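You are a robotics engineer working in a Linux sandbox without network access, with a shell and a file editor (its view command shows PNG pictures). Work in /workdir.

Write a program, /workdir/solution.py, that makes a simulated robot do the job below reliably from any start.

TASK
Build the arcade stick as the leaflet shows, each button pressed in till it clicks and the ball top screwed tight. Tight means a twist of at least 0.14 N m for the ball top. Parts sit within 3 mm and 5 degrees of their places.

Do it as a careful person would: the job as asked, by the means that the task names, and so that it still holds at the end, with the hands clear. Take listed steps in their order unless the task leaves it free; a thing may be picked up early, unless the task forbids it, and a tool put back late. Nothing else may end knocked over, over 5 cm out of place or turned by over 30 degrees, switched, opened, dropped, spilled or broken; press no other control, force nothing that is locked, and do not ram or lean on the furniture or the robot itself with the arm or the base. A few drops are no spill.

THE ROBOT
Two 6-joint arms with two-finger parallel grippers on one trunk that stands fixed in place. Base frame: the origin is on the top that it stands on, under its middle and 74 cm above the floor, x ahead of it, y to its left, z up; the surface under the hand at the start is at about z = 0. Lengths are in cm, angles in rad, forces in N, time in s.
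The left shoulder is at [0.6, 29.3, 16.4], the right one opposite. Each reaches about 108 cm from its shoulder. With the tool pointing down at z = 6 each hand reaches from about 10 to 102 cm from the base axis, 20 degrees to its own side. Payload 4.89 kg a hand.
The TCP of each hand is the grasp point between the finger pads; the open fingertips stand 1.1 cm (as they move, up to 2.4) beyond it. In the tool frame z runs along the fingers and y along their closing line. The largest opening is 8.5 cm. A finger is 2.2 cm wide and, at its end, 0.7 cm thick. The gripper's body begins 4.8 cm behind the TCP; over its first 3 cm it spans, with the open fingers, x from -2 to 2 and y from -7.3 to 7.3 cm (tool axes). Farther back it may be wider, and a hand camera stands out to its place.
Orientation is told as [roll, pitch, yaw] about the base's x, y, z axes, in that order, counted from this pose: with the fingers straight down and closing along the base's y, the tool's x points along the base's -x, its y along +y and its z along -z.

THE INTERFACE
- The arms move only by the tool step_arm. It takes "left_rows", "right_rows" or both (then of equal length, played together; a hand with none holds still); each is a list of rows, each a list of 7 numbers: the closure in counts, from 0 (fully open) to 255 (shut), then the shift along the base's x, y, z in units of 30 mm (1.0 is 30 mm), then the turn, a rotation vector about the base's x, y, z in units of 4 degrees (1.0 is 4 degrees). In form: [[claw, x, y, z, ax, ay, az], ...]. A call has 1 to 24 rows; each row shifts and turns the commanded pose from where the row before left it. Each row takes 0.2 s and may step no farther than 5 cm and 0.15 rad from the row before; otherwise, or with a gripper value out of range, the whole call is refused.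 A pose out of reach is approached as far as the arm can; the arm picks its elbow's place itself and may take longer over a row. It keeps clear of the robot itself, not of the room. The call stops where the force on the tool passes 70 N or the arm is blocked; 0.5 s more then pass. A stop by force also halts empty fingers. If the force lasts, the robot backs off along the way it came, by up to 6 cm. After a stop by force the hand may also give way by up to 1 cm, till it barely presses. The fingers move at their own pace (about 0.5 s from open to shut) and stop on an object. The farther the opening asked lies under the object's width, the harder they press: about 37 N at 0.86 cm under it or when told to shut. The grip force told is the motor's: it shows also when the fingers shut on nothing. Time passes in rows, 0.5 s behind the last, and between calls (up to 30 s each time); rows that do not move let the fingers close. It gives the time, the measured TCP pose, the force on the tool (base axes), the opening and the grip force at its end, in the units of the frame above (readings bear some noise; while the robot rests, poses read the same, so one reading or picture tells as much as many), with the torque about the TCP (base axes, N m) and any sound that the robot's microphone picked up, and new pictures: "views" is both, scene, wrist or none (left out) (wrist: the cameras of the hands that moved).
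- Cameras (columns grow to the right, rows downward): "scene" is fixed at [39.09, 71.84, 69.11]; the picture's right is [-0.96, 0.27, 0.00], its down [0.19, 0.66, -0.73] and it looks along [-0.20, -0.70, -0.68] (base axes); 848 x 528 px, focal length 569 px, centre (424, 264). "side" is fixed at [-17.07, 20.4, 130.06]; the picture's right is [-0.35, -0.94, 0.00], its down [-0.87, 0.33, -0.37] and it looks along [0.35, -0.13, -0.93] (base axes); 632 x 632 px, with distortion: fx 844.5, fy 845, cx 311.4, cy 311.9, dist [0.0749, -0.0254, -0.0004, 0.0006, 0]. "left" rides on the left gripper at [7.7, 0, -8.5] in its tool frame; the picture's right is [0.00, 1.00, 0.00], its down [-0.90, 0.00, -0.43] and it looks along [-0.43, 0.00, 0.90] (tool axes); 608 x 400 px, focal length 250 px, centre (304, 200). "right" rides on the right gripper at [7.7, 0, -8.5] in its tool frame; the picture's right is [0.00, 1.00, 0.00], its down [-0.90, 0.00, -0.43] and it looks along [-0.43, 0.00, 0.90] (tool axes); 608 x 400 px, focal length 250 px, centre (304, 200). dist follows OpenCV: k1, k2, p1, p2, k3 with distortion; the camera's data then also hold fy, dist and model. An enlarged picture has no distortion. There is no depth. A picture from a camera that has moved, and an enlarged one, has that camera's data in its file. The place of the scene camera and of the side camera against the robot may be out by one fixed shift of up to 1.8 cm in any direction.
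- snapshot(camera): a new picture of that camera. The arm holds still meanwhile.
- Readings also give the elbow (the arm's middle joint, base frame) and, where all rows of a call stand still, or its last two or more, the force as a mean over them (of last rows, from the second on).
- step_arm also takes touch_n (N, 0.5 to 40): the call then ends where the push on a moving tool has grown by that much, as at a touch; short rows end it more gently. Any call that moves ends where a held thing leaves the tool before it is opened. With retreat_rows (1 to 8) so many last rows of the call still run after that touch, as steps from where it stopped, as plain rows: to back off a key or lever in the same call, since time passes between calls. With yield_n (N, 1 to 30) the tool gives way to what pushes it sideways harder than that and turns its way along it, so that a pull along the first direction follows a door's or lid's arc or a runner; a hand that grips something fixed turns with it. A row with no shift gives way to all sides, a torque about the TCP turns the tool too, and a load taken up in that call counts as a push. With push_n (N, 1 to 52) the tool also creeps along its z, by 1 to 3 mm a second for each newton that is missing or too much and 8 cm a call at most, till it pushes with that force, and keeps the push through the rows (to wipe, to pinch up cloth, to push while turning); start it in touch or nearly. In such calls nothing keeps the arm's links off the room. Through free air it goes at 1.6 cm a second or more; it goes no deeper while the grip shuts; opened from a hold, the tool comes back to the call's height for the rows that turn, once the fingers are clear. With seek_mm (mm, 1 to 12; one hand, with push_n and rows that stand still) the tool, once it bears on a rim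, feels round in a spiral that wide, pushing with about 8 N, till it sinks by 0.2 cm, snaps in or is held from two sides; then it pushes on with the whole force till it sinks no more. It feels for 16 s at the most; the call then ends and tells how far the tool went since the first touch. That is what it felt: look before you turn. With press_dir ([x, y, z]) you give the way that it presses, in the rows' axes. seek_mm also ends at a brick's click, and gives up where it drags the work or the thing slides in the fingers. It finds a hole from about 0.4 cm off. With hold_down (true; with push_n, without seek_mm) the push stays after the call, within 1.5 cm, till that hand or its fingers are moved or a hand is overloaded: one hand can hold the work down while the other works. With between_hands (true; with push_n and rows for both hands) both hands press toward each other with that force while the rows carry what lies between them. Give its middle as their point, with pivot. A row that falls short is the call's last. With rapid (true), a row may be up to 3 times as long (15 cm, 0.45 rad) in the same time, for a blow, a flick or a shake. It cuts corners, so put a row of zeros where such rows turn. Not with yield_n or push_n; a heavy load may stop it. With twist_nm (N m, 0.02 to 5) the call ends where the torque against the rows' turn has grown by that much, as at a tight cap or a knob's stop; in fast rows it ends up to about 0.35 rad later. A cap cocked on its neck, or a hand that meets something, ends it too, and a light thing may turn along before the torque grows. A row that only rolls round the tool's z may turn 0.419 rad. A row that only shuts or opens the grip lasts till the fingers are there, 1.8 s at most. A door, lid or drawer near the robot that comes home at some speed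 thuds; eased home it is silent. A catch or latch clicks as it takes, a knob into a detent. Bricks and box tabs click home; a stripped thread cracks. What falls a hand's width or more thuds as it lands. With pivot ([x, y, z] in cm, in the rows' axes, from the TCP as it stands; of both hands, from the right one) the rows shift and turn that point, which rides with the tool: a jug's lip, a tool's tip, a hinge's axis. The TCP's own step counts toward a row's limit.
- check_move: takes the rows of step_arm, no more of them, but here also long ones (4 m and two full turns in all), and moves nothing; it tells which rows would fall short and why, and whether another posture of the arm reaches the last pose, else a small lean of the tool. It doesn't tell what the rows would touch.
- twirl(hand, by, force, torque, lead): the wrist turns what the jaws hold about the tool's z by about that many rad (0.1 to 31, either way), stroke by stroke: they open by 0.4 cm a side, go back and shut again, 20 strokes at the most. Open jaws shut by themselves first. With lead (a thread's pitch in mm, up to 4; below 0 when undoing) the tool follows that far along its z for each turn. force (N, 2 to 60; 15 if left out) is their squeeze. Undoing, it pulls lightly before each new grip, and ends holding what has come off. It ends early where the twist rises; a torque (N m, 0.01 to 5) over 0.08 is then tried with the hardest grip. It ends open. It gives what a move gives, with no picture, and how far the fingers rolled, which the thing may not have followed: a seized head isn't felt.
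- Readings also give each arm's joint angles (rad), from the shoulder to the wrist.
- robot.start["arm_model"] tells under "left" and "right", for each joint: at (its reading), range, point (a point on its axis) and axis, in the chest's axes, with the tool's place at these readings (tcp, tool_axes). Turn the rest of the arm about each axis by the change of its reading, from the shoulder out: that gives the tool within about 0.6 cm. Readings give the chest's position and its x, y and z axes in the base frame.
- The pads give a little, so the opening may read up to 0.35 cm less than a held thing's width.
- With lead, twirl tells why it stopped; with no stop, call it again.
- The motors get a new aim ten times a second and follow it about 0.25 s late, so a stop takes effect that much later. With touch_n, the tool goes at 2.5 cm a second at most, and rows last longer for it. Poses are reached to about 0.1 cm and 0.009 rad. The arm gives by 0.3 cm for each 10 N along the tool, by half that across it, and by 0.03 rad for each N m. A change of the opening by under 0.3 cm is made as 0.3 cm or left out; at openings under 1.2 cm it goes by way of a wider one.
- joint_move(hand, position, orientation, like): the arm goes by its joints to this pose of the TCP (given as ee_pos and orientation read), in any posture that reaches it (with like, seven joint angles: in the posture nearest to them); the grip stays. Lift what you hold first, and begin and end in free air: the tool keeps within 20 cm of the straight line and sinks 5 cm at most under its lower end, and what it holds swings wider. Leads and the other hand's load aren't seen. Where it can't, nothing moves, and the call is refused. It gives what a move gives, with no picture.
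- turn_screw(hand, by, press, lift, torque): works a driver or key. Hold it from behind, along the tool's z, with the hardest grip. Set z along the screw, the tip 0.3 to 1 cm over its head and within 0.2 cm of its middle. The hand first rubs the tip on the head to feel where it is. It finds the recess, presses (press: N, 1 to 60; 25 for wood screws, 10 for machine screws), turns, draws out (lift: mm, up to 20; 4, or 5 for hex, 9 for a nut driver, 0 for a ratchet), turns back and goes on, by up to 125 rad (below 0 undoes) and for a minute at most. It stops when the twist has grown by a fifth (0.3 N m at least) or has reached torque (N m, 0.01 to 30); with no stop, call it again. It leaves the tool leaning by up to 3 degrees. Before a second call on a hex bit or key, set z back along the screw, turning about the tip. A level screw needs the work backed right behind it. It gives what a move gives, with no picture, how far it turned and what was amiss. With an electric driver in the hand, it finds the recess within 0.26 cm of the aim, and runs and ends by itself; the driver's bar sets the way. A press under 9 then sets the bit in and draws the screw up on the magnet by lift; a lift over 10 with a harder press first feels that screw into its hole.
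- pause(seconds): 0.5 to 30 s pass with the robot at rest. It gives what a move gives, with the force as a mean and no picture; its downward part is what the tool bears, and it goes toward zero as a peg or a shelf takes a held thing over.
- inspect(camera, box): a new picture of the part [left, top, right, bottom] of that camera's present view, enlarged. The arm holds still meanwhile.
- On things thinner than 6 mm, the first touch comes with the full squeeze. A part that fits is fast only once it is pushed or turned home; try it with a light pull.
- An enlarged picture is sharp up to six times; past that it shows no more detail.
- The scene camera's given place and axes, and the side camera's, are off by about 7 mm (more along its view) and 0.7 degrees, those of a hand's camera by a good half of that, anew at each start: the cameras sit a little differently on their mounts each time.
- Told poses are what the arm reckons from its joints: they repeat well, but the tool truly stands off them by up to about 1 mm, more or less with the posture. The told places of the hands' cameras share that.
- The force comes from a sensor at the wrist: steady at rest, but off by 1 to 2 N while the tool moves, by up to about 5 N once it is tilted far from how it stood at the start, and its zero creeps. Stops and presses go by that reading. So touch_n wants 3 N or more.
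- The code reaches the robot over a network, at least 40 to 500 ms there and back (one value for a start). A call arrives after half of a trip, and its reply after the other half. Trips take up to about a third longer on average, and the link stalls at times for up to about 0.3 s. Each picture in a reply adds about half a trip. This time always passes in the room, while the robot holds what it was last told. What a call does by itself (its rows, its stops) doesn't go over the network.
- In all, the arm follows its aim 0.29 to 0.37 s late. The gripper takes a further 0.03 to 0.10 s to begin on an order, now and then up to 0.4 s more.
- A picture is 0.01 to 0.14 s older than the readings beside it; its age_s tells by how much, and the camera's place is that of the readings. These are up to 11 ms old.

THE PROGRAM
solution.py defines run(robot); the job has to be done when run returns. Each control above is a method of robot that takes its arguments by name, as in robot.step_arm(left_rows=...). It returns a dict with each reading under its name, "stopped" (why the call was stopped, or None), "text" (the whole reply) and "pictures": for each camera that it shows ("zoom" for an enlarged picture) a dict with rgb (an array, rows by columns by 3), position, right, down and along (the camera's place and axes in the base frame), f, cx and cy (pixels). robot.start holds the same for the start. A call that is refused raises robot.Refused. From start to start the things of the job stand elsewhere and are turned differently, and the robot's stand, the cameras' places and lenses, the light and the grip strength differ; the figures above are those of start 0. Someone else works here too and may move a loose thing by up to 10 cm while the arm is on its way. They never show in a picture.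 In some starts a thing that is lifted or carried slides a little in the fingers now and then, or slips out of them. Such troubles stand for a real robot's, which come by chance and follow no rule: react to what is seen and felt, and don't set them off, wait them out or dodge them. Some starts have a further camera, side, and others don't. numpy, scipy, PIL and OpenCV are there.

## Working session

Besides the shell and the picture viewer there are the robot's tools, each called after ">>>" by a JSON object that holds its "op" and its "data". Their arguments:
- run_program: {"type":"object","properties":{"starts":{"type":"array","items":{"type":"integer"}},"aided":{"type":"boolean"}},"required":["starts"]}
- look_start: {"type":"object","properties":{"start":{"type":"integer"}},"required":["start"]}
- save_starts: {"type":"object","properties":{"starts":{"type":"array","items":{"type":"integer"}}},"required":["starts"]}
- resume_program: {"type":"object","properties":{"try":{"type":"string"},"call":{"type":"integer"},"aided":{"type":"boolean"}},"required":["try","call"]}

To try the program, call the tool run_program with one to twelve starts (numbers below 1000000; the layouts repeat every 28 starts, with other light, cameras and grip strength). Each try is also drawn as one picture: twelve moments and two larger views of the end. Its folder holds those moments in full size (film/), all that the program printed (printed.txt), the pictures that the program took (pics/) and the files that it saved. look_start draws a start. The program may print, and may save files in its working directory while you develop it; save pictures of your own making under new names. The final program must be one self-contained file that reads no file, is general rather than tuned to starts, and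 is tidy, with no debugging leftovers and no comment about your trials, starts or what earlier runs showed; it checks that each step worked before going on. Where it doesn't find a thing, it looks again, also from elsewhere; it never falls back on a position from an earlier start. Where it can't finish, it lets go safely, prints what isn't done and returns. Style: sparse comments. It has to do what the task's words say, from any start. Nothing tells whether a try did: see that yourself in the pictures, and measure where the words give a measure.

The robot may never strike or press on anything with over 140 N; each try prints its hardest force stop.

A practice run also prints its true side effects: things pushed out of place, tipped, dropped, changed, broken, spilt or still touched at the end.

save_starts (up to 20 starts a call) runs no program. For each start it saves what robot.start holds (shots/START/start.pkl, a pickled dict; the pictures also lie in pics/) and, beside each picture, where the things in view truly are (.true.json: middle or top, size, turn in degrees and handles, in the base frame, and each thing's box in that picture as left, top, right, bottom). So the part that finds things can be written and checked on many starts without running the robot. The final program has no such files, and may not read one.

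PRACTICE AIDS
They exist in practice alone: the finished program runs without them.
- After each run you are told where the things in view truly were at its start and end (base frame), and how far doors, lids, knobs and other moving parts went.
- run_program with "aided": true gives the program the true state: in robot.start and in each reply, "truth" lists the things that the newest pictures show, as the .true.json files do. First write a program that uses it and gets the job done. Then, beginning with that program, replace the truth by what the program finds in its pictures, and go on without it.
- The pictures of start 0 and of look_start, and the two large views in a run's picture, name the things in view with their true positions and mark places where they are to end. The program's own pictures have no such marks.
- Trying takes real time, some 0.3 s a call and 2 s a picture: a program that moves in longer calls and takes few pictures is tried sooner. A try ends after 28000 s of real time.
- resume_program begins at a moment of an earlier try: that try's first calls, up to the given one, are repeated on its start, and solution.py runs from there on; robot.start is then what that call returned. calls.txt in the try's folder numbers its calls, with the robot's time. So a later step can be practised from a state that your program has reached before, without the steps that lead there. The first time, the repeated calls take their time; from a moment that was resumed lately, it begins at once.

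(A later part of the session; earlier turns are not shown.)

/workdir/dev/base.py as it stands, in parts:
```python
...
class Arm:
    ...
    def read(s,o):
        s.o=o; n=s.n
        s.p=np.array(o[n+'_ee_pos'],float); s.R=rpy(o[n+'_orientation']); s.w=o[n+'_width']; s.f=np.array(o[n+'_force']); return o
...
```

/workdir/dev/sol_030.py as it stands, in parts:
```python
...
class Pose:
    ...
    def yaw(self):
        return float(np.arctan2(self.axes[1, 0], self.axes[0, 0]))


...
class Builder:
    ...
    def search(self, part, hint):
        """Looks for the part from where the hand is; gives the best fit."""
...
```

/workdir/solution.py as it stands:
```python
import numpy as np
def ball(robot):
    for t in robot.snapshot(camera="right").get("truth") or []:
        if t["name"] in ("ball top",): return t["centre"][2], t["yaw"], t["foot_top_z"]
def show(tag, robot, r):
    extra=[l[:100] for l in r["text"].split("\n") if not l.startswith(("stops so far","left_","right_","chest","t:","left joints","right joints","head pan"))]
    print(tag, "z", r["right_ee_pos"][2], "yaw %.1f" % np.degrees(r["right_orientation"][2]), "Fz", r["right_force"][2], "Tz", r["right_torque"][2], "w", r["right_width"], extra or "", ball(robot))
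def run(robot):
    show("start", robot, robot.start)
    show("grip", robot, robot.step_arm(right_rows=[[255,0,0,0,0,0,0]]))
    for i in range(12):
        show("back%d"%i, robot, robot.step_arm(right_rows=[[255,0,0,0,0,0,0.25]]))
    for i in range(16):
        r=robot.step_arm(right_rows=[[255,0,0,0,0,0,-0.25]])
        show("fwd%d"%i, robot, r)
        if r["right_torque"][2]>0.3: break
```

>>> {"op": "resume_program", "data": {"try": "runs/030_start107", "call": 314, "aided": true}}

```text
start 107: the program ran to its end; ended at 663 s after 43 calls; force stops 0; side effects: stick ball is still touched; picture: runs/033_start107/film.png
truly, at the start (base frame, cm): arcade stick case middle [22.9, 7.1, 4.3], turned -47.0 degrees; shaft sleeve middle [25.9, 38.3, 1.6], turned -88.0 degrees; dust washer middle [26.1, 32.9, 1.7], turned -88.0 degrees; large red button middle [30.6, -19.0, 1.9], turned -90.0 degrees; large yellow button middle [30.6, -24.6, 1.9], turned -90.0 degrees; large green button middle [24.8, -13.4, 1.9], turned -90.0 degrees; large blue button middle [24.8, -24.6, 1.9], turned -90.0 degrees; large orange button middle [23.3, -19.6, 1.9], turned -69.0 degrees; large purple button middle [30.6, -13.4, 1.9], turned -90.0 degrees; small white button middle [32.2, 30.3, 1.9], turned -88.0 degrees; small teal button middle [32.6, 38.5, 1.9], turned 88.0 degrees; ball top middle [26.3, 27.7, 2.3], turned -88.0 degrees; arcade stick leaflet middle [50.0, 12.1, 13.3], turned -89.0 degrees; button tray middle [28.0, -19.0, 1.5], turned -90.0 degrees; game board middle [58.0, 23.0, 58.6], turned -90.0 degrees; lever tray middle [29.1, 33.2, 1.5], turned -88.0 degrees
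truly, at the end (base frame, cm): arcade stick case middle [22.8, 7.1, 4.3], turned -46.0 degrees; shaft sleeve middle [17.0, 12.3, 6.4], turned -87.0 degrees; dust washer middle [16.9, 12.4, 5.3], turned -42.0 degrees; large red button middle [23.9, 7.1, 4.6], turned -54.0 degrees; large yellow button middle [27.3, 5.3, 4.6], turned -91.0 degrees; large green button middle [29.7, 2.5, 4.6], turned -92.0 degrees; large blue button middle [20.8, 4.7, 4.6], turned -67.0 degrees; large orange button middle [24.2, 2.9, 4.6], turned -67.0 degrees; large purple button middle [26.6, 0.1, 4.6], turned -89.0 degrees; small white button middle [26.0, 12.1, 4.6], turned -92.0 degrees; small teal button middle [28.4, 9.7, 4.6], turned 89.0 degrees; ball top middle [17.0, 12.3, 9.3], turned -32.0 degrees; lever tray middle [29.1, 33.2, 1.5], turned -88.0 degrees; arcade stick leaflet middle [50.0, 12.1, 13.3], turned -89.0 degrees; button tray middle [28.0, -19.0, 1.5], turned -90.0 degrees
start z 10.68 yaw 52.7 Fz -0.5 Tz 0.0 w 4.11  (9.3, -36.0, [7.6, 10.9])
grip z 10.69 yaw 52.7 Fz 2.7 Tz -0.19 w 3.35  (9.3, -36.0, [7.6, 10.9])
back0 z 10.68 yaw 53.3 Fz 1.1 Tz -0.4 w 3.35  (9.3, -36.0, [7.6, 10.9])
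back1 z 10.67 yaw 54.2 Fz -0.9 Tz -0.25 w 3.35  (9.3, -35.0, [7.6, 10.9])
back2 z 10.65 yaw 55.1 Fz -1.0 Tz -0.18 w 3.35  (9.3, -34.0, [7.6, 10.9])
back3 z 10.64 yaw 56.2 Fz 0.2 Tz -0.05 w 3.35  (9.3, -33.0, [7.6, 10.9])
back4 z 10.63 yaw 57.2 Fz -0.3 Tz -0.33 w 3.35  (9.3, -32.0, [7.6, 10.9])
back5 z 10.63 yaw 58.3 Fz -0.8 Tz -0.08 w 3.35  (9.3, -32.0, [7.6, 10.9])
back6 z 10.63 yaw 59.2 Fz -0.6 Tz -0.04 w 3.35  (9.3, -31.0, [7.6, 10.9])
back7 z 10.64 yaw 60.2 Fz -0.5 Tz -0.07 w 3.35  (9.3, -30.0, [7.6, 10.9])
back8 z 10.64 yaw 61.2 Fz -1.1 Tz -0.27 w 3.35  (9.3, -29.0, [7.6, 10.9])
back9 z 10.64 yaw 62.2 Fz -0.5 Tz 0.01 w 3.35  (9.3, -28.0, [7.6, 10.9])
back10 z 10.64 yaw 63.3 Fz -0.8 Tz -0.28 w 3.35  (9.3, -27.0, [7.6, 10.9])
back11 z 10.64 yaw 64.3 Fz -0.4 Tz 0.0 w 3.35  (9.3, -26.0, [7.6, 10.9])
fwd0 z 10.64 yaw 63.9 Fz -0.9 Tz 0.28 w 3.35  (9.3, -27.0, [7.6, 10.9])
fwd1 z 10.63 yaw 63.1 Fz -0.6 Tz 0.29 w 3.35  (9.3, -27.0, [7.6, 10.9])
fwd2 z 10.63 yaw 62.0 Fz -1.8 Tz 0.15 w 3.35  (9.3, -28.0, [7.6, 10.9])
fwd3 z 10.64 yaw 61.3 Fz -3.7 Tz 0.28 w 3.35  (9.3, -29.0, [7.6, 10.9])
fwd4 z 10.64 yaw 60.2 Fz -5.9 Tz 0.28 w 3.35  (9.3, -30.0, [7.6, 10.9])
fwd5 z 10.65 yaw 59.3 Fz -1.3 Tz 0.24 w 3.35  (9.3, -31.0, [7.6, 10.9])
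fwd6 z 10.64 yaw 58.3 Fz -6.1 Tz 0.25 w 3.35  (9.3, -31.0, [7.6, 10.9])
fwd7 z 10.65 yaw 57.4 Fz -3.4 Tz 0.41 w 3.35  (9.3, -32.0, [7.6, 10.9])
```

```bash
cd /workdir && cat > dev/probe.py <<'EOF'
import numpy as np
def ball(robot):
    T={t["name"]:t for t in robot.snapshot(camera="right").get("truth") or []}
    return [(n[:6], T[n]["yaw"], T[n]["foot_top_z"], T[n]["tilt"]) for n in ("ball top","shaft sleeve","dust washer") if n in T]
def run(robot):
    r=robot.start
    print(r["right_ee_pos"], r["right_orientation"], r["text"][-120:].replace("\n"," "), ball(robot))
    def to(yaw, claw, r):
        d=np.degrees(yaw-r["right_orientation"][2])/4; n=int(abs(d)/5)+1
        return robot.step_arm(right_rows=[[claw,0,0,0,0,0,d/n]]*n)
    total=0
    for stroke in range(6):
        r=to(1.0,105,r)
        r=robot.step_arm(right_rows=[[255,0,0,0,0,0,0]])
        out=[]
        for i in range(10):
            r=robot.step_arm(right_rows=[[255,0,0,-0.0005,0,0,-1.5]]*2)
            total+=12
            out.append("%.2f/%.0f"%(r["right_torque"][2], r["right_force"][2]))
            if r["right_torque"][2]>0.4: break
        print(total, " ".join(out), "z", r["right_ee_pos"][2], ball(robot))
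        stop=r["right_torque"][2]>0.4
        r=robot.step_arm(right_rows=[[105,0,0,0,0,0,0]])
        if stop: break
EOF
cp dev/probe.py solution.py; grep -h "TRUE" runs/0[01]*/log.txt | grep -E "< fit None" | grep -E ", 9\.[2-9]\]" | head -20; for d in runs/0[0-2]*; do [ -f $d/log.txt ] && grep -q twirl $d/log.txt && echo -n "$(basename $d): $(grep -h "twirl" $d/log.txt | sed "s/.*fingers rolled: \([0-9.]*\).*/\1/" | tr '\n' ' ')| "; done | fold -w 220
```

```text
322  632  < fit None TRUE [26.3, 14.7, 9.3] tilt 0 z[7.6, 10.9] yaw -25.0
341  619  < fit None TRUE [15.9, 3.3, 9.3] tilt 0 z[7.6, 10.9] yaw -35.0
351  584  < fit None TRUE [16.6, -11.6, 9.3] tilt 0 z[7.7, 11.0] yaw -127.0
345  541  < fit None TRUE [26.4, -1.7, 9.3] tilt 0 z[7.6, 10.9] yaw -41.0
337  574  < fit None TRUE [33.4, 3.9, 9.3] tilt 0 z[7.6, 10.9] yaw -34.0
337  632  < fit None TRUE [25.3, 13.2, 9.3] tilt 0 z[7.6, 10.9] yaw -32.0
338  698  < fit None TRUE [31.1, 3.4, 9.3] tilt 0 z[7.6, 10.9] yaw -38.0
331  561  < fit None TRUE [33.5, -2.4, 9.3] tilt 0 z[7.6, 10.9] yaw -37.0
338  612  < fit None TRUE [29.7, -2.5, 9.3] tilt 0 z[7.6, 10.9] yaw -29.0
325  582  < fit None TRUE [20.0, 17.2, 9.3] tilt 0 z[7.6, 10.9] yaw -34.0
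308  543  < fit None TRUE [27.1, 15.8, 9.3] tilt 0 z[7.6, 10.9] yaw -33.0
338  536  < fit None TRUE [30.9, 8.2, 9.3] tilt 0 z[7.6, 10.9] yaw -33.0
335  583  < fit None TRUE [22.1, -0.5, 9.3] tilt 0 z[7.6, 10.9] yaw -34.0
342  555  < fit None TRUE [23.8, 14.0, 9.3] tilt 0 z[7.6, 10.9] yaw -126.0
351  623  < fit None TRUE [19.2, -5.5, 9.3] tilt 0 z[7.6, 10.9] yaw -34.0
317  594  < fit None TRUE [30.3, 0.2, 9.3] tilt 0 z[7.6, 10.9] yaw -35.0
340  583  < fit None TRUE [30.0, -4.4, 9.3] tilt 0 z[7.6, 10.9] yaw -33.0
410  678   < fit None TRUE [16.4, 1.6, 9.3] tilt 0 z[7.6, 10.9] yaw -52.0
377  570   < fit None TRUE [16.5, 1.9, 9.3] tilt 0 z[7.6, 10.9] yaw -32.0
446  759   < fit None TRUE [33.4, 3.9, 9.3] tilt 0 z[7.6, 10.9] yaw -53.0
012_start0: 17.279 15.708 9.826 | 015_start1: 17.279 15.708 9.774 | 015_start10: 17.453 15.882 5.149 | 015_start15: 19.199 15.708 8.011 | 015_start20: 17.628 15.708 9.442 | 015_start25: 17.279 15.708 9.791 | 015_start3: 
17.453 15.708 9.774 | 016_start2: 17.628 15.708 9.442 | 016_start9: 17.628 15.708 8.814 | 017_start33: 17.279 15.708 9.826 | 017_start34: 17.279 15.708 9.826 | 017_start35: 17.453 15.708 9.46 | 017_start36: 17.453 15.708
 9.774 | 017_start39: 17.279 15.708 11.17 | 017_start41: 17.453 15.708 9.791 | 017_start42: 17.628 15.708 9.442 | 017_start44: 17.628 15.708 9.442 | 019_start46: 17.279 15.708 9.809 0.0 | 019_start47: 17.279 15.708 9.826
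 | 019_start48: 17.628 15.708 9.442 0.0 0.0 | 019_start49: 17.628 15.708 11.572 | 019_start53: 17.279 15.708 9.809 0.0 | 019_start54: 19.199 15.708 8.046 0.0 0.0 | 019_start55: 17.453 15.708 9.791 0.0 0.0 0.0 | 019_start
57: 17.279 15.708 9.774 0.0 | 022_start45: 1.745 | 022_start58: 17.628 15.708 4.381 | 023_start32: 18.85 15.708 2.217 | 023_start45: 17.453 15.708 9.791 | 023_start58: 17.628 15.708 4.468 | 023_start59: 17.453 15.882 9.4
42 | 023_start60: 18.85 15.708 8.046 | 023_start61: 18.85 15.708 8.412 | 028_start50: 17.279 15.708 9.791 | 028_start51: 17.279 15.708 5.114 | 028_start52: 17.628 15.708 10.228 | 028_start56: 17.279 15.708 9.809 | 028_st
art62: 17.279 15.708 9.826 | 028_start63: 1.745 17.453 15.708 9.791 | 028_start64: 17.453 15.708 9.756 | 028_start65: 17.628 15.708 9.442 | 028_start66: 17.453 15.708 9.442 0.0 | 028_start67: 17.279 15.708 5.55 | 028_sta
rt68: 17.628 15.708 9.442 | 028_start69: 17.453 15.708 9.756 | 029_start70: 17.628 15.708 9.442 | 029_start71: 17.628 15.708 11.606 | 029_start72: 17.628 15.708 9.442 | 029_start73: 17.453 15.533 9.826 | 029_start74: 17.
279 15.708 9.826 | 029_start75: 17.104 15.708 5.847 3.613 | 029_start76: 17.628 15.708 9.442 | 029_start77: 17.628 15.708 11.624 | 029_start82: 17.453 15.708 9.442 | 029_start83: 17.453 15.708 9.442 | 029_start85: 17.279
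 15.708 9.826 | 029_start86: 17.628 15.708 9.442 | 
```

>>> {"op": "resume_program", "data": {"try": "runs/030_start107", "call": 310, "aided": true}}

```text
start 107: the program ran to its end; ended at 660 s after 69 calls; force stops 0; side effects: none; picture: runs/034_start107/film.png
truly, at the start (base frame, cm): arcade stick case middle [22.9, 7.1, 4.3], turned -47.0 degrees; shaft sleeve middle [25.9, 38.3, 1.6], turned -88.0 degrees; dust washer middle [26.1, 32.9, 1.7], turned -88.0 degrees; large red button middle [30.6, -19.0, 1.9], turned -90.0 degrees; large yellow button middle [30.6, -24.6, 1.9], turned -90.0 degrees; large green button middle [24.8, -13.4, 1.9], turned -90.0 degrees; large blue button middle [24.8, -24.6, 1.9], turned -90.0 degrees; large orange button middle [23.3, -19.6, 1.9], turned -69.0 degrees; large purple button middle [30.6, -13.4, 1.9], turned -90.0 degrees; small white button middle [32.2, 30.3, 1.9], turned -88.0 degrees; small teal button middle [32.6, 38.5, 1.9], turned 88.0 degrees; ball top middle [26.3, 27.7, 2.3], turned -88.0 degrees; arcade stick leaflet middle [50.0, 12.1, 13.3], turned -89.0 degrees; button tray middle [28.0, -19.0, 1.5], turned -90.0 degrees; game board middle [58.0, 23.0, 58.6], turned -90.0 degrees; lever tray middle [29.1, 33.2, 1.5], turned -88.0 degrees
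truly, at the end (base frame, cm): arcade stick case middle [22.8, 7.1, 4.3], turned -46.0 degrees; shaft sleeve middle [17.0, 12.3, 6.4], turned -88.0 degrees; dust washer middle [16.9, 12.4, 5.3], turned -42.0 degrees; large red button middle [23.9, 7.1, 4.6], turned -54.0 degrees; large yellow button middle [27.3, 5.3, 4.6], turned -91.0 degrees; large green button middle [29.7, 2.5, 4.6], turned -92.0 degrees; large blue button middle [20.8, 4.7, 4.6], turned -67.0 degrees; large orange button middle [24.2, 2.9, 4.6], turned -67.0 degrees; large purple button middle [26.6, 0.1, 4.6], turned -89.0 degrees; small white button middle [26.0, 12.1, 4.6], turned -92.0 degrees; small teal button middle [28.4, 9.7, 4.6], turned 89.0 degrees; ball top middle [17.0, 12.3, 9.3], turned -35.0 degrees; lever tray middle [29.1, 33.2, 1.5], turned -88.0 degrees; arcade stick leaflet middle [50.0, 12.1, 13.3], turned -89.0 degrees; button tray middle [28.0, -19.0, 1.5], turned -90.0 degrees
[16.98, 12.35, 10.86] [-0.003, 0.003, -1.56] : [0.01, -0.01, 16.39] chest axes: [[1.0, 0.0, 0.0], [0.0, 1.0, 0.0], [0.0, 0.0, 1.0]] fingers rolled: 15.708 strokes: 6 [('ball t', -179.0, [7.8, 11.1], 0), ('shaft ', -87.0, [5.2, 7.6], 0), ('dust w', -42.0, [5.2, 5.4], 0)]
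120 0.01/-0 0.01/-1 0.01/-0 0.02/-0 0.01/-1 0.01/0 0.01/-0 0.01/-1 0.02/0 0.02/-1 z 10.84 [('ball t', 61.0, [7.8, 11.0], 0), ('shaft ', -87.0, [5.2, 7.6], 0), ('dust w', -42.0, [5.2, 5.4], 0)]
240 0.03/-1 0.02/-1 0.02/-1 0.03/-1 0.04/-1 0.03/-1 0.01/-1 0.02/1 0.02/-1 0.03/-1 z 10.79 [('ball t', -59.0, [7.7, 11.0], 0), ('shaft ', -87.0, [5.2, 7.6], 0), ('dust w', -42.0, [5.2, 5.4], 0)]
360 0.03/-1 0.04/-1 0.01/0 0.01/-1 0.02/-0 0.03/-1 0.03/-0 0.03/-1 0.02/-0 0.01/-0 z 10.84 [('ball t', -179.0, [7.7, 11.0], 0), ('shaft ', -87.0, [5.2, 7.6], 0), ('dust w', -42.0, [5.2, 5.4], 0)]
480 -0.01/-1 0.03/-0 0.02/-1 0.01/-1 0.02/-1 0.02/-1 0.01/-1 0.02/-1 0.02/-1 0.02/-1 z 10.83 [('ball t', 61.0, [7.7, 10.9], 0), ('shaft ', -87.0, [5.2, 7.6], 0), ('dust w', -42.0, [5.2, 5.4], 0)]
576 0.00/-1 0.03/-0 0.01/-0 0.02/-1 0.06/-0 0.12/-0 0.27/-1 0.46/-1 z 10.82 [('ball t', -34.0, [7.6, 10.9], 0), ('shaft ', -88.0, [5.2, 7.6], 0), ('dust w', -42.0, [5.2, 5.4], 0)]
```

```bash
cd /workdir && cat > dev/probe.py <<'EOF'
import numpy as np, json
def ball(robot, full=False):
    T={t["name"]:t for t in robot.snapshot(camera="right").get("truth") or []}
    if full:
        for n in ("ball top","shaft sleeve","dust washer"): print(json.dumps(T.get(n)))
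    return [(n[:6], T[n]["yaw"], T[n]["foot_top_z"]) for n in ("ball top","shaft sleeve") if n in T]
def run(robot):
    r=robot.start
    print(r["right_ee_pos"], r["right_orientation"], ball(robot, True))
    def to(yaw, claw, r):
        d=np.degrees(yaw-r["right_orientation"][2])/4; n=int(abs(d)/5)+1
        return robot.step_arm(right_rows=[[claw,0,0,0,0,0,d/n]]*n)
    def step(deg, shift=(0,0,0)):
        n=int(abs(deg)/20)+1
        return robot.step_arm(right_rows=[[255,*[s/3/n for s in shift],0,0,deg/4/n]]*n)
    def trial(tag, back, shift):
        step(back)
        r=step(0,shift)
        out=["F%s"%r["right_force"]]
        r=step(-back+6)
        for i in range(4):
            r=step(-4)
            out.append("%.2f"%r["right_torque"][2])
            if r["right_torque"][2]>0.3: break
        print(tag, out, ball(robot))
        step(3); step(0,[-s for s in shift])
        return r["right_torque"][2]<0.3
    r=to(0.0,105,r)
    r=robot.step_arm(right_rows=[[255,0,0,0,0,0,0]])
    step(-4)
    for tag,back,shift in (("plain",20,(0,0,0)),("far",100,(0,0,0)),("up",20,(0,0,0.25)),("down",20,(0,0,-0.25)),("+x",20,(0.06,0,0)),("-x",20,(-0.06,0,0)),("+y",20,(0,0.06,0)),("-y",20,(0,-0.06,0))):
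        if trial(tag,back,shift): break
    robot.step_arm(right_rows=[[105,0,0,0,0,0,0]])
EOF
cp dev/probe.py solution.py
```

```text
(no output)
```

>>> {"op": "resume_program", "data": {"try": "runs/030_start106", "call": 322, "aided": true}}

```text
start 106: the program ran to its end; ended at 612 s after 76 calls; force stops 0; side effects: none; picture: runs/035_start106/film.png
truly, at the start (base frame, cm): arcade stick case middle [25.1, 8.3, 4.3], turned -97.0 degrees; shaft sleeve middle [23.3, 39.7, 1.6], turned 138.0 degrees; dust washer middle [25.0, 32.8, 1.7], turned -90.0 degrees; large red button middle [30.6, -19.0, 1.9], turned -90.0 degrees; large yellow button middle [30.6, -24.6, 1.9], turned -90.0 degrees; large green button middle [24.8, -13.4, 1.9], turned -90.0 degrees; large blue button middle [24.8, -24.6, 1.9], turned -90.0 degrees; large orange button middle [23.7, -19.8, 1.9], turned -179.0 degrees; large purple button middle [30.6, -13.4, 1.9], turned -90.0 degrees; small white button middle [31.0, 30.0, 1.9], turned -90.0 degrees; small teal button middle [30.4, 40.0, 1.9], turned -161.0 degrees; ball top middle [25.0, 27.6, 2.3], turned -90.0 degrees; arcade stick leaflet middle [52.7, -3.1, 13.3], turned -93.0 degrees; button tray middle [28.0, -19.0, 1.5], turned -90.0 degrees; lever tray middle [28.0, 33.0, 1.5], turned -90.0 degrees; orange t-shirt middle [29.8, -43.0, 3.0], its own corners (two of the hem, then the upper outer ends) [[22.1, -41.0, 0.2], [28.8, -45.9, 0.5], [28.6, -51.6, 0.1], [24.3, -34.1, 0.1]], the middle of its top edge [39.6, -45.5, 0.9], 18% lying open
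truly, at the end (base frame, cm): arcade stick case middle [16.4, 6.2, 4.3], turned -97.0 degrees; shaft sleeve middle [16.8, 14.0, 6.4], turned 114.0 degrees; dust washer middle [16.8, 14.1, 5.3], turned -44.0 degrees; large red button middle [17.1, 5.3, 4.6], turned -55.0 degrees; large yellow button middle [17.8, 1.6, 4.6], turned -89.0 degrees; large green button middle [17.1, -2.1, 4.6], turned -93.0 degrees; large blue button middle [13.3, 6.2, 4.6], turned -52.0 degrees; large orange button middle [14.0, 2.5, 4.6], turned -180.0 degrees; large purple button middle [13.3, -1.2, 4.6], turned -90.0 degrees; small white button middle [22.3, 6.8, 4.6], turned -91.0 degrees; small teal button middle [21.9, 3.5, 4.6], turned -164.0 degrees; ball top middle [16.8, 14.0, 9.4], turned -96.0 degrees; lever tray middle [28.0, 33.0, 1.5], turned -90.0 degrees; button tray middle [28.0, -19.0, 1.5], turned -90.0 degrees; arcade stick leaflet middle [52.7, -3.1, 13.3], turned -93.0 degrees
{"name": "ball top", "centre": [16.8, 14.0, 9.4], "size": [3.4, 3.4, 3.3], "yaw": -93.0, "tilt": 0, "foot_top_z": [7.7, 11.0]}
{"name": "shaft sleeve", "centre": [16.8, 14.0, 6.4], "size": [1.3, 1.3, 2.4], "yaw": 114.0, "tilt": 0, "foot_top_z": [5.2, 7.6]}
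{"name": "dust washer", "centre": [16.8, 14.1, 5.3], "size": [3.8, 3.8, 0.2], "yaw": -44.0, "tilt": 0, "foot_top_z": [5.2, 5.4]}
[16.73, 14.05, 11.01] [-0.014, -0.012, 0.585] [('ball t', -93.0, [7.7, 11.0]), ('shaft ', 114.0, [5.2, 7.6])]
plain ['F[0.7, -1.0, -0.1]', '0.01', '0.43'] [('ball t', -98.0, [7.7, 11.0]), ('shaft ', 114.0, [5.2, 7.6])]
far ['F[0.1, -1.2, 0.2]', '0.02', '0.01', '0.65'] [('ball t', -98.0, [7.7, 11.0]), ('shaft ', 114.0, [5.2, 7.6])]
up ['F[1.3, -0.2, -5.5]', '0.04', '0.17', '0.83'] [('ball t', -98.0, [7.7, 11.0]), ('shaft ', 114.0, [5.2, 7.6])]
down ['F[-4.3, -6.4, 6.5]', '0.02', '0.27', '0.81'] [('ball t', -98.0, [7.7, 11.0]), ('shaft ', 114.0, [5.2, 7.6])]
+x ['F[-5.3, -1.9, 0.9]', '0.03', '0.28', '0.64'] [('ball t', -97.0, [7.7, 11.0]), ('shaft ', 114.0, [5.2, 7.6])]
-x ['F[0.6, -0.6, 0.9]', '0.02', '0.16', '0.62'] [('ball t', -98.0, [7.7, 11.0]), ('shaft ', 114.0, [5.2, 7.6])]
+y ['F[-2.2, -2.7, 0.9]', '0.03', '0.20', '0.57'] [('ball t', -97.0, [7.7, 11.0]), ('shaft ', 114.0, [5.2, 7.6])]
-y ['F[-1.0, 2.6, -0.5]', '0.03', '0.04', '0.51'] [('ball t', -98.0, [7.7, 11.0]), ('shaft ', 114.0, [5.2, 7.6])]
```

```bash
cd /workdir && cp dev/sol_030.py solution.py && python3 - <<'EOF'
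import glob,re,numpy as np
rows=[]
for d in sorted(glob.glob('runs/0[0-2]*')):
    try: L=open(d+'/log.txt').read().split('\n')
    except: continue
    idx=[i for i,l in enumerate(L) if ' twirl ' in l]
    if len(idx)<3: continue
    if d.endswith('63'): idx=idx[1:]
    rolled=[float(re.search(r'rolled: ([\d.]+)',L[i]).group(1)) for i in idx]
    pre=[l for l in L[:idx[0]] if 'touch_n' in l][-1]
    g=lambda l:np.array(eval(re.search(r'\} (\[.*?\])',l).group(1)))
    F=lambda l:re.search(r'F (\[.*?\])',l).group(1)
    ch=[l for l in L[:idx[0]] if 'check_hold None' in l][-1]
    chs=[l for l in L[:idx[0]] if ' choose ' in l][-1]
    case=[l for l in L if '< calibrate' in l][-1]
    cy=re.findall(r'yaw(-?[\d.]+)\)',case)[0]
    p0=g(pre); p=[g(L[i])-p0 for i in idx[:3]]
    print(d[5:].replace('_start',' '), '%.1f'%sum(rolled[:3]), 'EARLY' if sum(rolled[:3])<40 else '', 'tcp',p0, F(pre), re.search(r'w [\d.]+ g [\d.]+',pre).group(0), 'held',re.search(r'P\((\[.*?\]) ax(\[.*?\])',ch).group(1,2)[0], 'd1',p[0].round(2),'d3',p[2].round(2),'case',cy)
EOF
```

```text
Traceback (most recent call last):
  File "<stdin>", line 13, in <module>
IndexError: list index out of range
```

```bash
cd /workdir && cat > dev/tw.py <<'EOF'
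import glob,re,sys,numpy as np
np.set_printoptions(precision=2,suppress=True)
for d in sorted(sum((glob.glob(p) for p in sys.argv[1:]),[])):
  try:
    L=open(d+'/log.txt').read().split('\n')
    idx=[i for i,l in enumerate(L) if ' twirl ' in l]
    if len(idx)<3: continue
    if d.endswith('28_start63'): idx=idx[1:]
    rolled=[float(re.search(r'rolled: ([\d.]+)',L[i]).group(1)) for i in idx]
    pre=[l for l in L[:idx[0]] if 'touch_n' in l][-1]
    g=lambda l:np.array(eval(re.search(r'\} (\[.*?\])',l).group(1)))
    F=lambda l:re.search(r'F (\[.*?\])',l).group(1)
    ch=[l for l in L[:idx[0]] if 'check_hold None' in l][-1]
    p0=g(pre); p=[g(L[i])-p0 for i in idx[:3]]
    print(d[5:].replace('_start',' '), '%.1f'%sum(rolled[:3]), 'EARLY' if sum(rolled[:3])<40 else '', p0, re.search(r'w [\d.]+ g [\d.]+',pre).group(0), re.search(r'P\((\[.*?\]) ax(\[.*?\])',ch).group(1), 'd1',p[0].round(2),'d3',p[2].round(2))
  except Exception as e: print(d, 'n/a')
EOF
python3 dev/tw.py 'runs/015*' 'runs/02[2389]*' | sed 's/  */ /g'
```

```text
runs/015_start1 n/a
runs/015_start10 n/a
runs/015_start15 n/a
runs/015_start20 n/a
runs/015_start25 n/a
runs/015_start3 n/a
022 58 37.7 EARLY [33.85 -2.33 11.37] w 3.48 g 25.1 [0.02 0.01 3.03] d1 [-0.01 -0.07 -0.29] d3 [-0.07 0. -0.48]
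023 32 36.8 EARLY [25.62 15.82 11.39] w 3.49 g 39.0 [ 0.05 -0.02 3.08] d1 [-0.05 0.06 -0.19] d3 [-0.12 0.08 -0.43]
023 45 43.0 [18.56 0.53 11.38] w 3.47 g 21.5 [-0.01 0.01 3.02] d1 [ 0.05 -0.01 -0.31] d3 [ 0.01 -0.08 -0.67]
023 58 37.8 EARLY [33.84 -2.33 11.4 ] w 3.43 g 22.9 [-0.02 -0.02 3.09] d1 [-0.07 -0.06 -0.26] d3 [-0.19 -0.06 -0.6 ]
023 59 42.8 [31.06 3.52 11.31] w 3.45 g 32.1 [-0.05 -0.07 2.97] d1 [ 0.05 -0.04 -0.2 ] d3 [ 0.07 -0.04 -0.41]
023 60 42.6 [25.65 15.84 11.35] w 3.39 g 39.0 [0.07 0. 3.07] d1 [-0.07 -0.1 -0.17] d3 [-0.26 0.04 -0.46]
023 61 43.0 [25.74 13.76 11.37] w 3.39 g 20.5 [-0.02 -0.01 3.05] d1 [-0.09 0.05 -0.19] d3 [-0.16 0.11 -0.57]
028 50 42.8 [25.7 16.05 11.18] w 3.35 g 29.5 [0.09 0.03 2.86] d1 [-0.28 0.01 -0.26] d3 [-0.39 0.02 -0.45]
028 51 38.1 EARLY [17.3 12.39 11.23] w 3.35 g 33.5 [ 0.11 -0. 2.88] d1 [-0.25 -0.04 -0.24] d3 [-0.45 -0.06 -0.42]
028 52 43.6 [31.2 -1.1 11.17] w 3.43 g 30.8 [0.06 0.02 2.89] d1 [-0.1 -0.05 -0.15] d3 [-0.17 0.03 -0.57]
028 56 42.8 [26.57 14.68 11.29] w 3.35 g 30.3 [0.02 0.05 2.95] d1 [-0.08 0.01 -0.25] d3 [-0.19 0. -0.6 ]
028 62 42.8 [27.22 15.73 11.27] w 3.35 g 22.4 [-0.01 0.08 2.93] d1 [ 0.04 0.03 -0.35] d3 [ 0.08 0.08 -0.76]
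028 63 43.0 [30.97 8.33 11.33] w 3.38 g 26.2 [ 0.05 -0.04 2.98] d1 [-0.02 -0.09 -0.31] d3 [-0.01 -0.1 -0.69]
028 64 42.9 [22.33 -0.43 11.23] w 3.36 g 37.1 [ 0.06 -0.02 2.88] d1 [-0.16 -0.07 -0.3 ] d3 [-0.3 -0.11 -0.73]
028 65 42.8 [29.8 -2.25 11.31] w 3.36 g 28.4 [ 0.04 -0.03 2.95] d1 [-0.03 0. -0.19] d3 [-0.11 -0.23 -0.33]
028 66 42.6 [ 16.77 -11.35 11.21] w 3.36 g 31.0 [0.1 0.05 2.86] d1 [-0.13 -0.22 -0.31] d3 [-0.13 -0.26 -0.71]
028 67 38.5 EARLY [23.98 14.06 11.33] w 3.36 g 22.1 [0.02 0.04 3.03] d1 [-0.08 0.04 -0.25] d3 [-0.08 0. -0.65]
028 68 42.8 [30.8 1.9 11.13] w 3.41 g 27.8 [ 0.08 -0.02 2.76] d1 [-0.12 -0.06 -0.26] d3 [-0.12 -0.22 -0.57]
028 69 42.9 [19.36 -5.26 11.23] w 3.36 g 25.5 [ 0.05 -0.06 2.84] d1 [-0.07 -0.14 -0.29] d3 [-0.09 -0.13 -0.69]
029 70 42.8 [30.59 0.38 11.15] w 3.36 g 23.4 [0.03 0. 2.81] d1 [-0.13 0.01 -0.26] d3 [-0.39 -0.12 -0.51]
029 71 44.9 [26.63 -1.84 11.23] w 3.45 g 20.1 [ 0.04 -0.03 2.9 ] d1 [-0.11 -0.01 -0.13] d3 [-0.33 -0.06 -0.5 ]
029 72 42.8 [30.54 -4.22 11.29] w 3.36 g 23.1 [0.11 0.05 2.98] d1 [-0.3 -0.06 -0.24] d3 [-0.42 -0.14 -0.59]
029 73 42.8 [18.81 0.53 11.29] w 3.4 g 33.1 [0.09 0.01 2.93] d1 [-0.13 0.01 -0.3 ] d3 [-0.17 -0.04 -0.66]
029 74 42.8 [16.47 1.83 11.27] w 3.35 g 26.5 [0.04 0.02 2.85] d1 [-0.04 -0.11 -0.18] d3 [-0.07 -0.19 -0.57]
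029 75 38.7 EARLY [14.09 9.81 11.18] w 3.36 g 18.3 [0.09 0.02 2.81] d1 [-0.09 -0.12 -0.28] d3 [-0.15 -0.25 -0.59]
029 76 42.8 [33.47 4.1 11.24] w 3.36 g 29.5 [ 0.02 -0.05 2.89] d1 [-0.06 -0.01 -0.2 ] d3 [-0.06 -0.14 -0.57]
029 77 45.0 [31.46 -4.94 11.26] w 3.35 g 30.9 [0.07 0.01 2.97] d1 [-0.13 -0.08 -0.08] d3 [-0.1 -0.16 -0.22]
029 82 42.6 [24.71 0.51 11.19] w 3.36 g 26.5 [0.01 0.08 2.87] d1 [-0.21 -0.07 -0.26] d3 [-0.41 -0.04 -0.49]
029 83 42.6 [26.9 3.58 11.25] w 3.35 g 32.1 [0.05 0.08 2.94] d1 [-0.04 -0.02 -0.29] d3 [-0.32 -0.05 -0.65]
029 85 42.8 [15.96 3.6 11.32] w 3.35 g 25.2 [-0. -0.08 2.88] d1 [-0.04 -0.07 -0.26] d3 [-0.13 -0.33 -0.58]
029 86 42.8 [33.93 -2.3 10.93] w 3.35 g 36.6 [0.02 0.03 2.64] d1 [-0.21 0. -0.35] d3 [-0.41 -0.11 -0.62]
```

```bash
cd /workdir && for r in 022_start58 023_start58 023_start32 028_start51 028_start67 029_start75 029_start70 029_start76 028_start50; do echo "== $r $(tail -1 runs/$r/printed.txt)"; awk 'index($0,"> complete shaft"){f=1} index($0,"> complete ball"){exit} f' runs/$r/log.txt | grep -E "< find_at_seat|touch_n': 8|< fit None TRUE" | sed 's/  */ /g; s/step_arm //' | cut -c1-170 | tail -5; done; cat runs/022_start58/printed.txt | tail -5
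```

```text
== 022_start58 not done: small teal button, large yellow button, large green button, large blue button, large orange button, large purple button, shaft sleeve, dust washer
733 950 < find_at_seat None TRUE [24.3, 30.5, 1.1] tilt 21 z[0.1, 2.1] yaw -130.0
771 1008 < find_at_seat None TRUE [24.3, 30.5, 1.1] tilt 21 z[0.1, 2.1] yaw -130.0
808 1065 < find_at_seat None TRUE [24.3, 30.5, 1.1] tilt 21 z[0.1, 2.1] yaw -130.0
857 1153 < find_at_seat None TRUE [17.1, 25.5, 0.1] tilt 0 z[0.0, 0.2] yaw -131.0
890 1203 < find_at_seat None TRUE [17.1, 25.6, 0.1] tilt 0 z[0.0, 0.2] yaw -131.0
== 023_start58 not done: small teal button, large yellow button, large green button, large blue button, large orange button, large purple button, shaft sleeve, dust washer
2291 3509 < find_at_seat None TRUE [20.8, 45.9, 0.1] tilt 180 z[0.0, 0.2] yaw 106.0
2378 3570 < find_at_seat None TRUE [20.8, 45.9, 0.1] tilt 180 z[0.0, 0.2] yaw 106.0
2465 3618 < find_at_seat None TRUE [20.8, 45.9, 0.1] tilt 180 z[0.0, 0.2] yaw 106.0
2552 3678 < find_at_seat None TRUE [20.8, 45.9, 0.1] tilt 180 z[0.0, 0.2] yaw 106.0
2639 3725 < find_at_seat None TRUE [20.8, 45.9, 0.1] tilt 180 z[0.0, 0.2] yaw 106.0
== 023_start32 not done: small teal button, large yellow button, large green button, large blue button, large orange button, large purple button, shaft sleeve, dust washer
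1049 1077 < find_at_seat None TRUE [22.9, 32.3, 0.9] tilt 12 z[0.3, 1.5] yaw -166.0
1075 1122 < find_at_seat None TRUE [22.9, 32.3, 0.9] tilt 12 z[0.3, 1.5] yaw -166.0
1101 1158 < find_at_seat None TRUE [22.9, 32.3, 0.9] tilt 12 z[0.3, 1.5] yaw -166.0
1139 1214 < find_at_seat None TRUE [22.9, 32.3, 0.9] tilt 12 z[0.3, 1.5] yaw -166.0
1184 1260 < find_at_seat None TRUE [23.3, 32.6, 0.8] tilt 11 z[0.3, 1.4] yaw -167.0
== 028_start51 all parts are fitted and the ball top is tight
267 331 {'touch_n': 8.0} [17.15, 12.39, 9.45] F [-0.1, 0.2, 0.5] w 1.27 g 38.3 []
270 334 < find_at_seat P([17.15 12.36 5.35] ax[0.0, -0.0, 1.0] yaw0.0) 
288 358 {'touch_n': 8.0} [17.18, 12.38, 7.5] F [0.0, -0.1, 0.7] w 3.8 g 38.2 []
291 361 < find_at_seat P([17.21 12.34 5.28] ax[0.0, -0.0, 1.0] yaw0.0) 
== 028_start67 all parts are fitted and the ball top is tight
276 377 {'touch_n': 8.0} [23.94, 14.05, 9.3] F [0.2, -0.1, 0.4] w 1.24 g 25.1 []
279 380 < find_at_seat P([23.91 14.06 5.31] ax[0.0, 0.0, 1.0] yaw-0.0) 
297 406 {'touch_n': 8.0} [23.99, 14.07, 7.51] F [-0.1, -0.4, 0.1] w 3.8 g 25.0 []
300 408 < find_at_seat P([23.93 13.98 5.26] ax[0.0, 0.0, 1.0] yaw-0.0) 
== 029_start75 all parts are fitted and the ball top is tight
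267 364 {'touch_n': 8.0} [13.9, 9.8, 9.44] F [-0.4, 0.9, 0.6] w 1.24 g 21.4 []
270 367 < find_at_seat P([13.96 9.85 5.32] ax[0.0, -0.0, 1.0] yaw0.0) 
288 391 {'touch_n': 8.0} [14.0, 9.79, 9.59] F [-0.2, -0.1, 1.8] w 3.8 g 21.5 ['stopped in row 14 (right hand): touch']
296 402 {'touch_n': 8.0} [14.04, 9.83, 7.54] F [-0.7, 0.6, 0.9] w 3.8 g 22.2 []
299 405 < find_at_seat P([14.03 9.78 5.29] ax[0.0, -0.0, 1.0] yaw0.0) 
== 029_start70 all parts are fitted and the ball top is tight
259 314 {'touch_n': 8.0} [30.46, 0.36, 9.36] F [-0.1, 0.4, 0.7] w 1.28 g 28.5 []
262 316 < find_at_seat P([30.45 0.37 5.32] ax[0.0, -0.0, 1.0] yaw0.0) 
280 341 {'touch_n': 8.0} [30.49, 0.39, 7.57] F [-0.7, 0.1, 0.9] w 3.8 g 28.1 []
283 343 < find_at_seat P([30.47 0.52 5.29] ax[0.0, -0.0, 1.0] yaw0.0) 
== 029_start76 all parts are fitted and the ball top is tight
266 325 {'touch_n': 8.0} [33.24, 4.13, 9.58] F [0.1, 0.1, 0.8] w 1.29 g 33.9 []
269 328 < find_at_seat P([33.39 4.06 5.34] ax[0.0, 0.0, 1.0] yaw-0.0) 
288 354 {'touch_n': 8.0} [33.47, 4.18, 7.49] F [0.1, 0.0, 1.1] w 3.81 g 33.9 []
291 356 < find_at_seat P([33.4 4.14 5.25] ax[0.0, 0.0, 1.0] yaw-0.0) 
== 028_start50 all parts are fitted and the ball top is tight
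264 310 {'touch_n': 8.0} [25.44, 16.07, 9.59] F [-0.2, 0.2, 0.3] w 1.19 g 34.1 []
267 312 < find_at_seat P([25.59 16.09 5.34] ax[0.0, -0.0, 1.0] yaw0.0) 
285 335 {'touch_n': 8.0} [25.55, 16.03, 7.66] F [-0.7, -0.2, 0.5] w 3.81 g 32.8 []
288 338 < find_at_seat P([25.58 16.04 5.26] ax[0.0, -0.0, 1.0] yaw0.0) 
the fingers met something beside the ball top
the fingers met something beside the ball top
the fingers met something beside the ball top
the ball top would not go into place
not done: small teal button, large yellow button, large green button, large blue button, large orange button, large purple button, shaft sleeve, dust washer
```

```bash
cd /workdir && for r in 022_start58 023_start58 023_start32 023_start45 023_start59 023_start60 023_start61; do echo "== $r $(tail -1 runs/$r/printed.txt | sed 's/.*purple button//')"; grep -E "< fit None TRUE" runs/$r/log.txt | tail -3 | sed 's/  */ /g' | cut -c1-120; done; echo; sed -n '/> screw/,$p' runs/029_start75/log.txt | cut -c1-220 | head -30; grep -n "twirl" -A8 runs/015_start10/log.txt | tail -12 | cut -c1-200
```

```text
== 022_start58 , shaft sleeve, dust washer
140 196 < fit None TRUE [27.4, 4.2, 4.6] tilt 0 z[3.0, 6.1] yaw 114.0
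292 467 < fit None TRUE [32.5, 6.3, 4.6] tilt 0 z[3.0, 6.1] yaw -77.0
1183 1833 < fit None TRUE [33.7, -2.3, 9.4] tilt 0 z[7.7, 11.0] yaw 75.0
== 023_start58 , shaft sleeve, dust washer
218 410 < fit None TRUE [27.4, 4.2, 4.6] tilt 0 z[3.0, 6.1] yaw 145.0
347 640 < fit None TRUE [32.5, 6.3, 4.6] tilt 0 z[3.0, 6.1] yaw 90.0
2841 4112 < fit None TRUE [33.6, -2.3, 9.4] tilt 0 z[7.7, 11.0] yaw 173.0
== 023_start32 , shaft sleeve, dust washer
 90 128 < fit None TRUE [32.5, 9.9, 4.6] tilt 0 z[3.0, 6.1] yaw -105.0
199 311 < fit None TRUE [27.6, 7.4, 4.6] tilt 0 z[3.0, 6.1] yaw 135.0
1475 1794 < fit None TRUE [25.5, 15.9, 9.4] tilt 0 z[7.7, 11.0] yaw 71.0
== 023_start45 , dust washer
197 296 < fit None TRUE [22.9, 8.2, 4.6] tilt 0 z[3.0, 6.1] yaw -171.0
327 488 < fit None TRUE [18.7, 0.6, 6.4] tilt 0 z[5.2, 7.6] yaw -31.0
902 1604 < fit None TRUE [18.6, 0.4, 9.3] tilt 0 z[7.6, 10.9] yaw 103.0
== 023_start59 , dust washer
228 386 < fit None TRUE [22.4, 2.9, 4.6] tilt 0 z[3.0, 6.1] yaw 42.0
378 641 < fit None TRUE [31.1, 3.5, 6.4] tilt 0 z[5.2, 7.6] yaw -53.0
3258 6718 < fit None TRUE [31.1, 3.5, 9.3] tilt 0 z[7.6, 10.9] yaw -60.0
== 023_start60 , dust washer
251 406 < fit None TRUE [27.6, 7.4, 4.6] tilt 0 z[3.0, 6.1] yaw 72.0
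379 594 < fit None TRUE [25.6, 15.9, 6.4] tilt 180 z[5.2, 7.6] yaw -67.0
875 1629 < fit None TRUE [25.3, 15.9, 9.3] tilt 0 z[7.6, 10.9] yaw 20.0
== 023_start61 , dust washer
233 434 < fit None TRUE [25.4, 5.1, 4.6] tilt 0 z[3.0, 6.1] yaw 100.0
373 667 < fit None TRUE [25.7, 13.7, 6.4] tilt 180 z[5.2, 7.6] yaw 66.0
965 1908 < fit None TRUE [25.5, 13.9, 9.3] tilt 0 z[7.6, 10.9] yaw 28.0

317  429    > screw ball top
318  493     twirl {'hand': 'right', 'by': 31, 'force': 15, 'torque': 0.3, 'lead': 1.0} [14.0, 9.69, 10.9] F [-1.1, 0.1, 0.7] w 5.04 g 0.1 ['fingers rolled: 17.104', 'strokes: 6']
319  559     twirl {'hand': 'right', 'by': 31, 'force': 15, 'torque': 0.3, 'lead': 1.0} [13.98, 9.57, 10.64] F [-0.3, 0.5, 0.6] w 5.04 g 0.1 ['fingers rolled: 15.708', 'strokes: 6']
320  596     twirl {'hand': 'right', 'by': 31, 'force': 15, 'torque': 0.3, 'lead': 1.0} [13.94, 9.56, 10.59] F [-0.8, 0.8, 0.5] w 4.92 g 0.0 ['fingers rolled: 5.847', 'strokes: 4', 'stopped: the twist at the wrist rose t
329  607     SETBACK the ball top did not come tight
329  607    SETBACK the ball top did not come tight
329  607   > fit ball top
329  607    > find_case
331  609     fit v91 P([21.34 12.31  5.17] ax[-0.001, -0.001, 1.0] yaw15.5) q0.73 n774 d [ 0.04  0.04 -0.03]
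331  609     fit v91 P([21.34 12.31  5.17] ax[-0.001, -0.0, 1.0] yaw15.5) q0.73 n774 d [ 0.04 -0.21 -0.03]
331  609     fit v91 P([21.5  11.88  5.24] ax[-0.0, -0.0, 1.0] yaw18.9) q0.30 n778 d [-0.05 -0.14  0.04]
331  609     fit v91 P([21.25 12.6   5.27] ax[-0.0, 0.0, 1.0] yaw11.0) q0.25 n773 d [-0.05 -0.17  0.07]
331  609    < find_case (v91, P([21.34 12.31  5.17] ax[-0.001, -0.001, 1.0] yaw15.5) q0.73 n774) 
332  613    > find_at_seat ball top
333  613     fit v92 P([13.96  9.61  7.7 ] ax[-0.0, -0.0, 1.0] yaw0.0) q0.97 n108 d [-0.03 -0.03  0.05]
333  613    < find_at_seat P([13.96  9.61  7.7 ] ax[-0.0, -0.0, 1.0] yaw0.0) 
333  613    > grasp ball top
334  613     choose [13.96  9.61 10.71] rpy [0. 0. 0.] room 1.54 wrist z 35
337  616     fit v93 P([13.95  9.57  7.74] ax[-0.0, -0.0, 1.0] yaw0.0) q0.98 n108 d [-0.   -0.04  0.04]
339  619     step_arm {'touch_n': 5.0} [13.93, 9.54, 10.73] F [-0.2, 0.8, 1.1] w 4.44 g 0.1 []
340  621    < grasp None P([-0.03  0.    3.01] ax[0.003, -0.0, -1.0] yaw-179.9)
340  621    > screw ball top
341  647     twirl {'hand': 'right', 'by': 31, 'force': 15, 'torque': 0.3, 'lead': 1.0} [13.97, 9.54, 10.66] F [-1.0, 0.0, 0.2] w 5.12 g 0.0 ['fingers rolled: 3.613', 'strokes: 3', 'stopped: the twist at the wrist rose t
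346  653     fit v94 P([21.36 12.23  5.2 ] ax[-0.0, -0.0, 1.0] yaw15.5) q0.66 n185 d [ 0.02 -0.07 -0.  ]
346  653    < screw None twist 0.39
346  653    > find_at_seat ball top
347  653     fit v95 P([13.98  9.55  7.66] ax[-0.0, -0.0, 1.0] yaw0.0) q0.97 n108 d [-0.02 -0.02  0.01]
347  653    < find_at_seat P([13.98  9.55  7.66] ax[-0.0, -0.0, 1.0] yaw0.0) 
347  653   < fit None 
347  653 > clear
363:348  480    twirl {'hand': 'right', 'by': 31, 'force': 15, 'torque': 0.3, 'lead': 1.0} [16.69, -11.33, 10.97] F [-0.2, -0.1, 0.5] w 5.04 g 0.0 ['fingers rolled: 17.453', 'strokes: 7']
364:349  545    twirl {'hand': 'right', 'by': 31, 'force': 15, 'torque': 0.3, 'lead': 1.0} [16.63, -11.42, 10.74] F [0.5, 0.7, -0.2] w 5.04 g 0.2 ['fingers rolled: 15.882', 'strokes: 6']
365:350  583    twirl {'hand': 'right', 'by': 31, 'force': 15, 'torque': 0.3, 'lead': 1.0} [16.63, -11.49, 10.64] F [0.8, -0.1, 0.5] w 4.99 g 0.1 ['fingers rolled: 5.149', 'strokes: 4', 'stopped: the 
366-351  584  < fit None TRUE [16.6, -11.6, 9.3] tilt 0 z[7.7, 11.0] yaw -127.0
```

```bash
cd /workdir && cat > dev/probe.py <<'EOF'
import numpy as np, json
def ball(robot):
    T={t["name"]:t for t in robot.snapshot(camera="right").get("truth") or []}
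    return [(n[:6], T[n]["yaw"], T[n]["foot_top_z"]) for n in ("ball top","shaft sleeve") if n in T]
def tail(r): return [l[:90] for l in r["text"].split("\n") if l.startswith(("fingers","strokes","stopped","heard"))], r["right_ee_pos"], r["right_width"], r["right_force"]
def run(robot):
    r=robot.start
    print(tail(r), ball(robot))
    for i in range(4):
        r=robot.twirl(hand="right", by=-31, force=15, lead=-1.0)
        print("undo", tail(r), ball(robot))
        if r["stopped"]: break
    r=robot.step_arm(right_rows=[[255,0,0,0,0,0,0]])
    r=robot.step_arm(right_rows=[[255,0,0,0.1,0,0,0]]*5)
    print("lift", tail(r), ball(robot))
    r=robot.step_arm(right_rows=[[255,0,0,-0.05,0,0,0]]*20, touch_n=5)
    print("lower", tail(r), ball(robot))
    for i in range(4):
        r=robot.twirl(hand="right", by=31, force=15, torque=0.3, lead=1.0)
        print("screw", tail(r), ball(robot))
        if r["stopped"]: break
EOF
cp dev/probe.py solution.py
```

```text
(no output)
```

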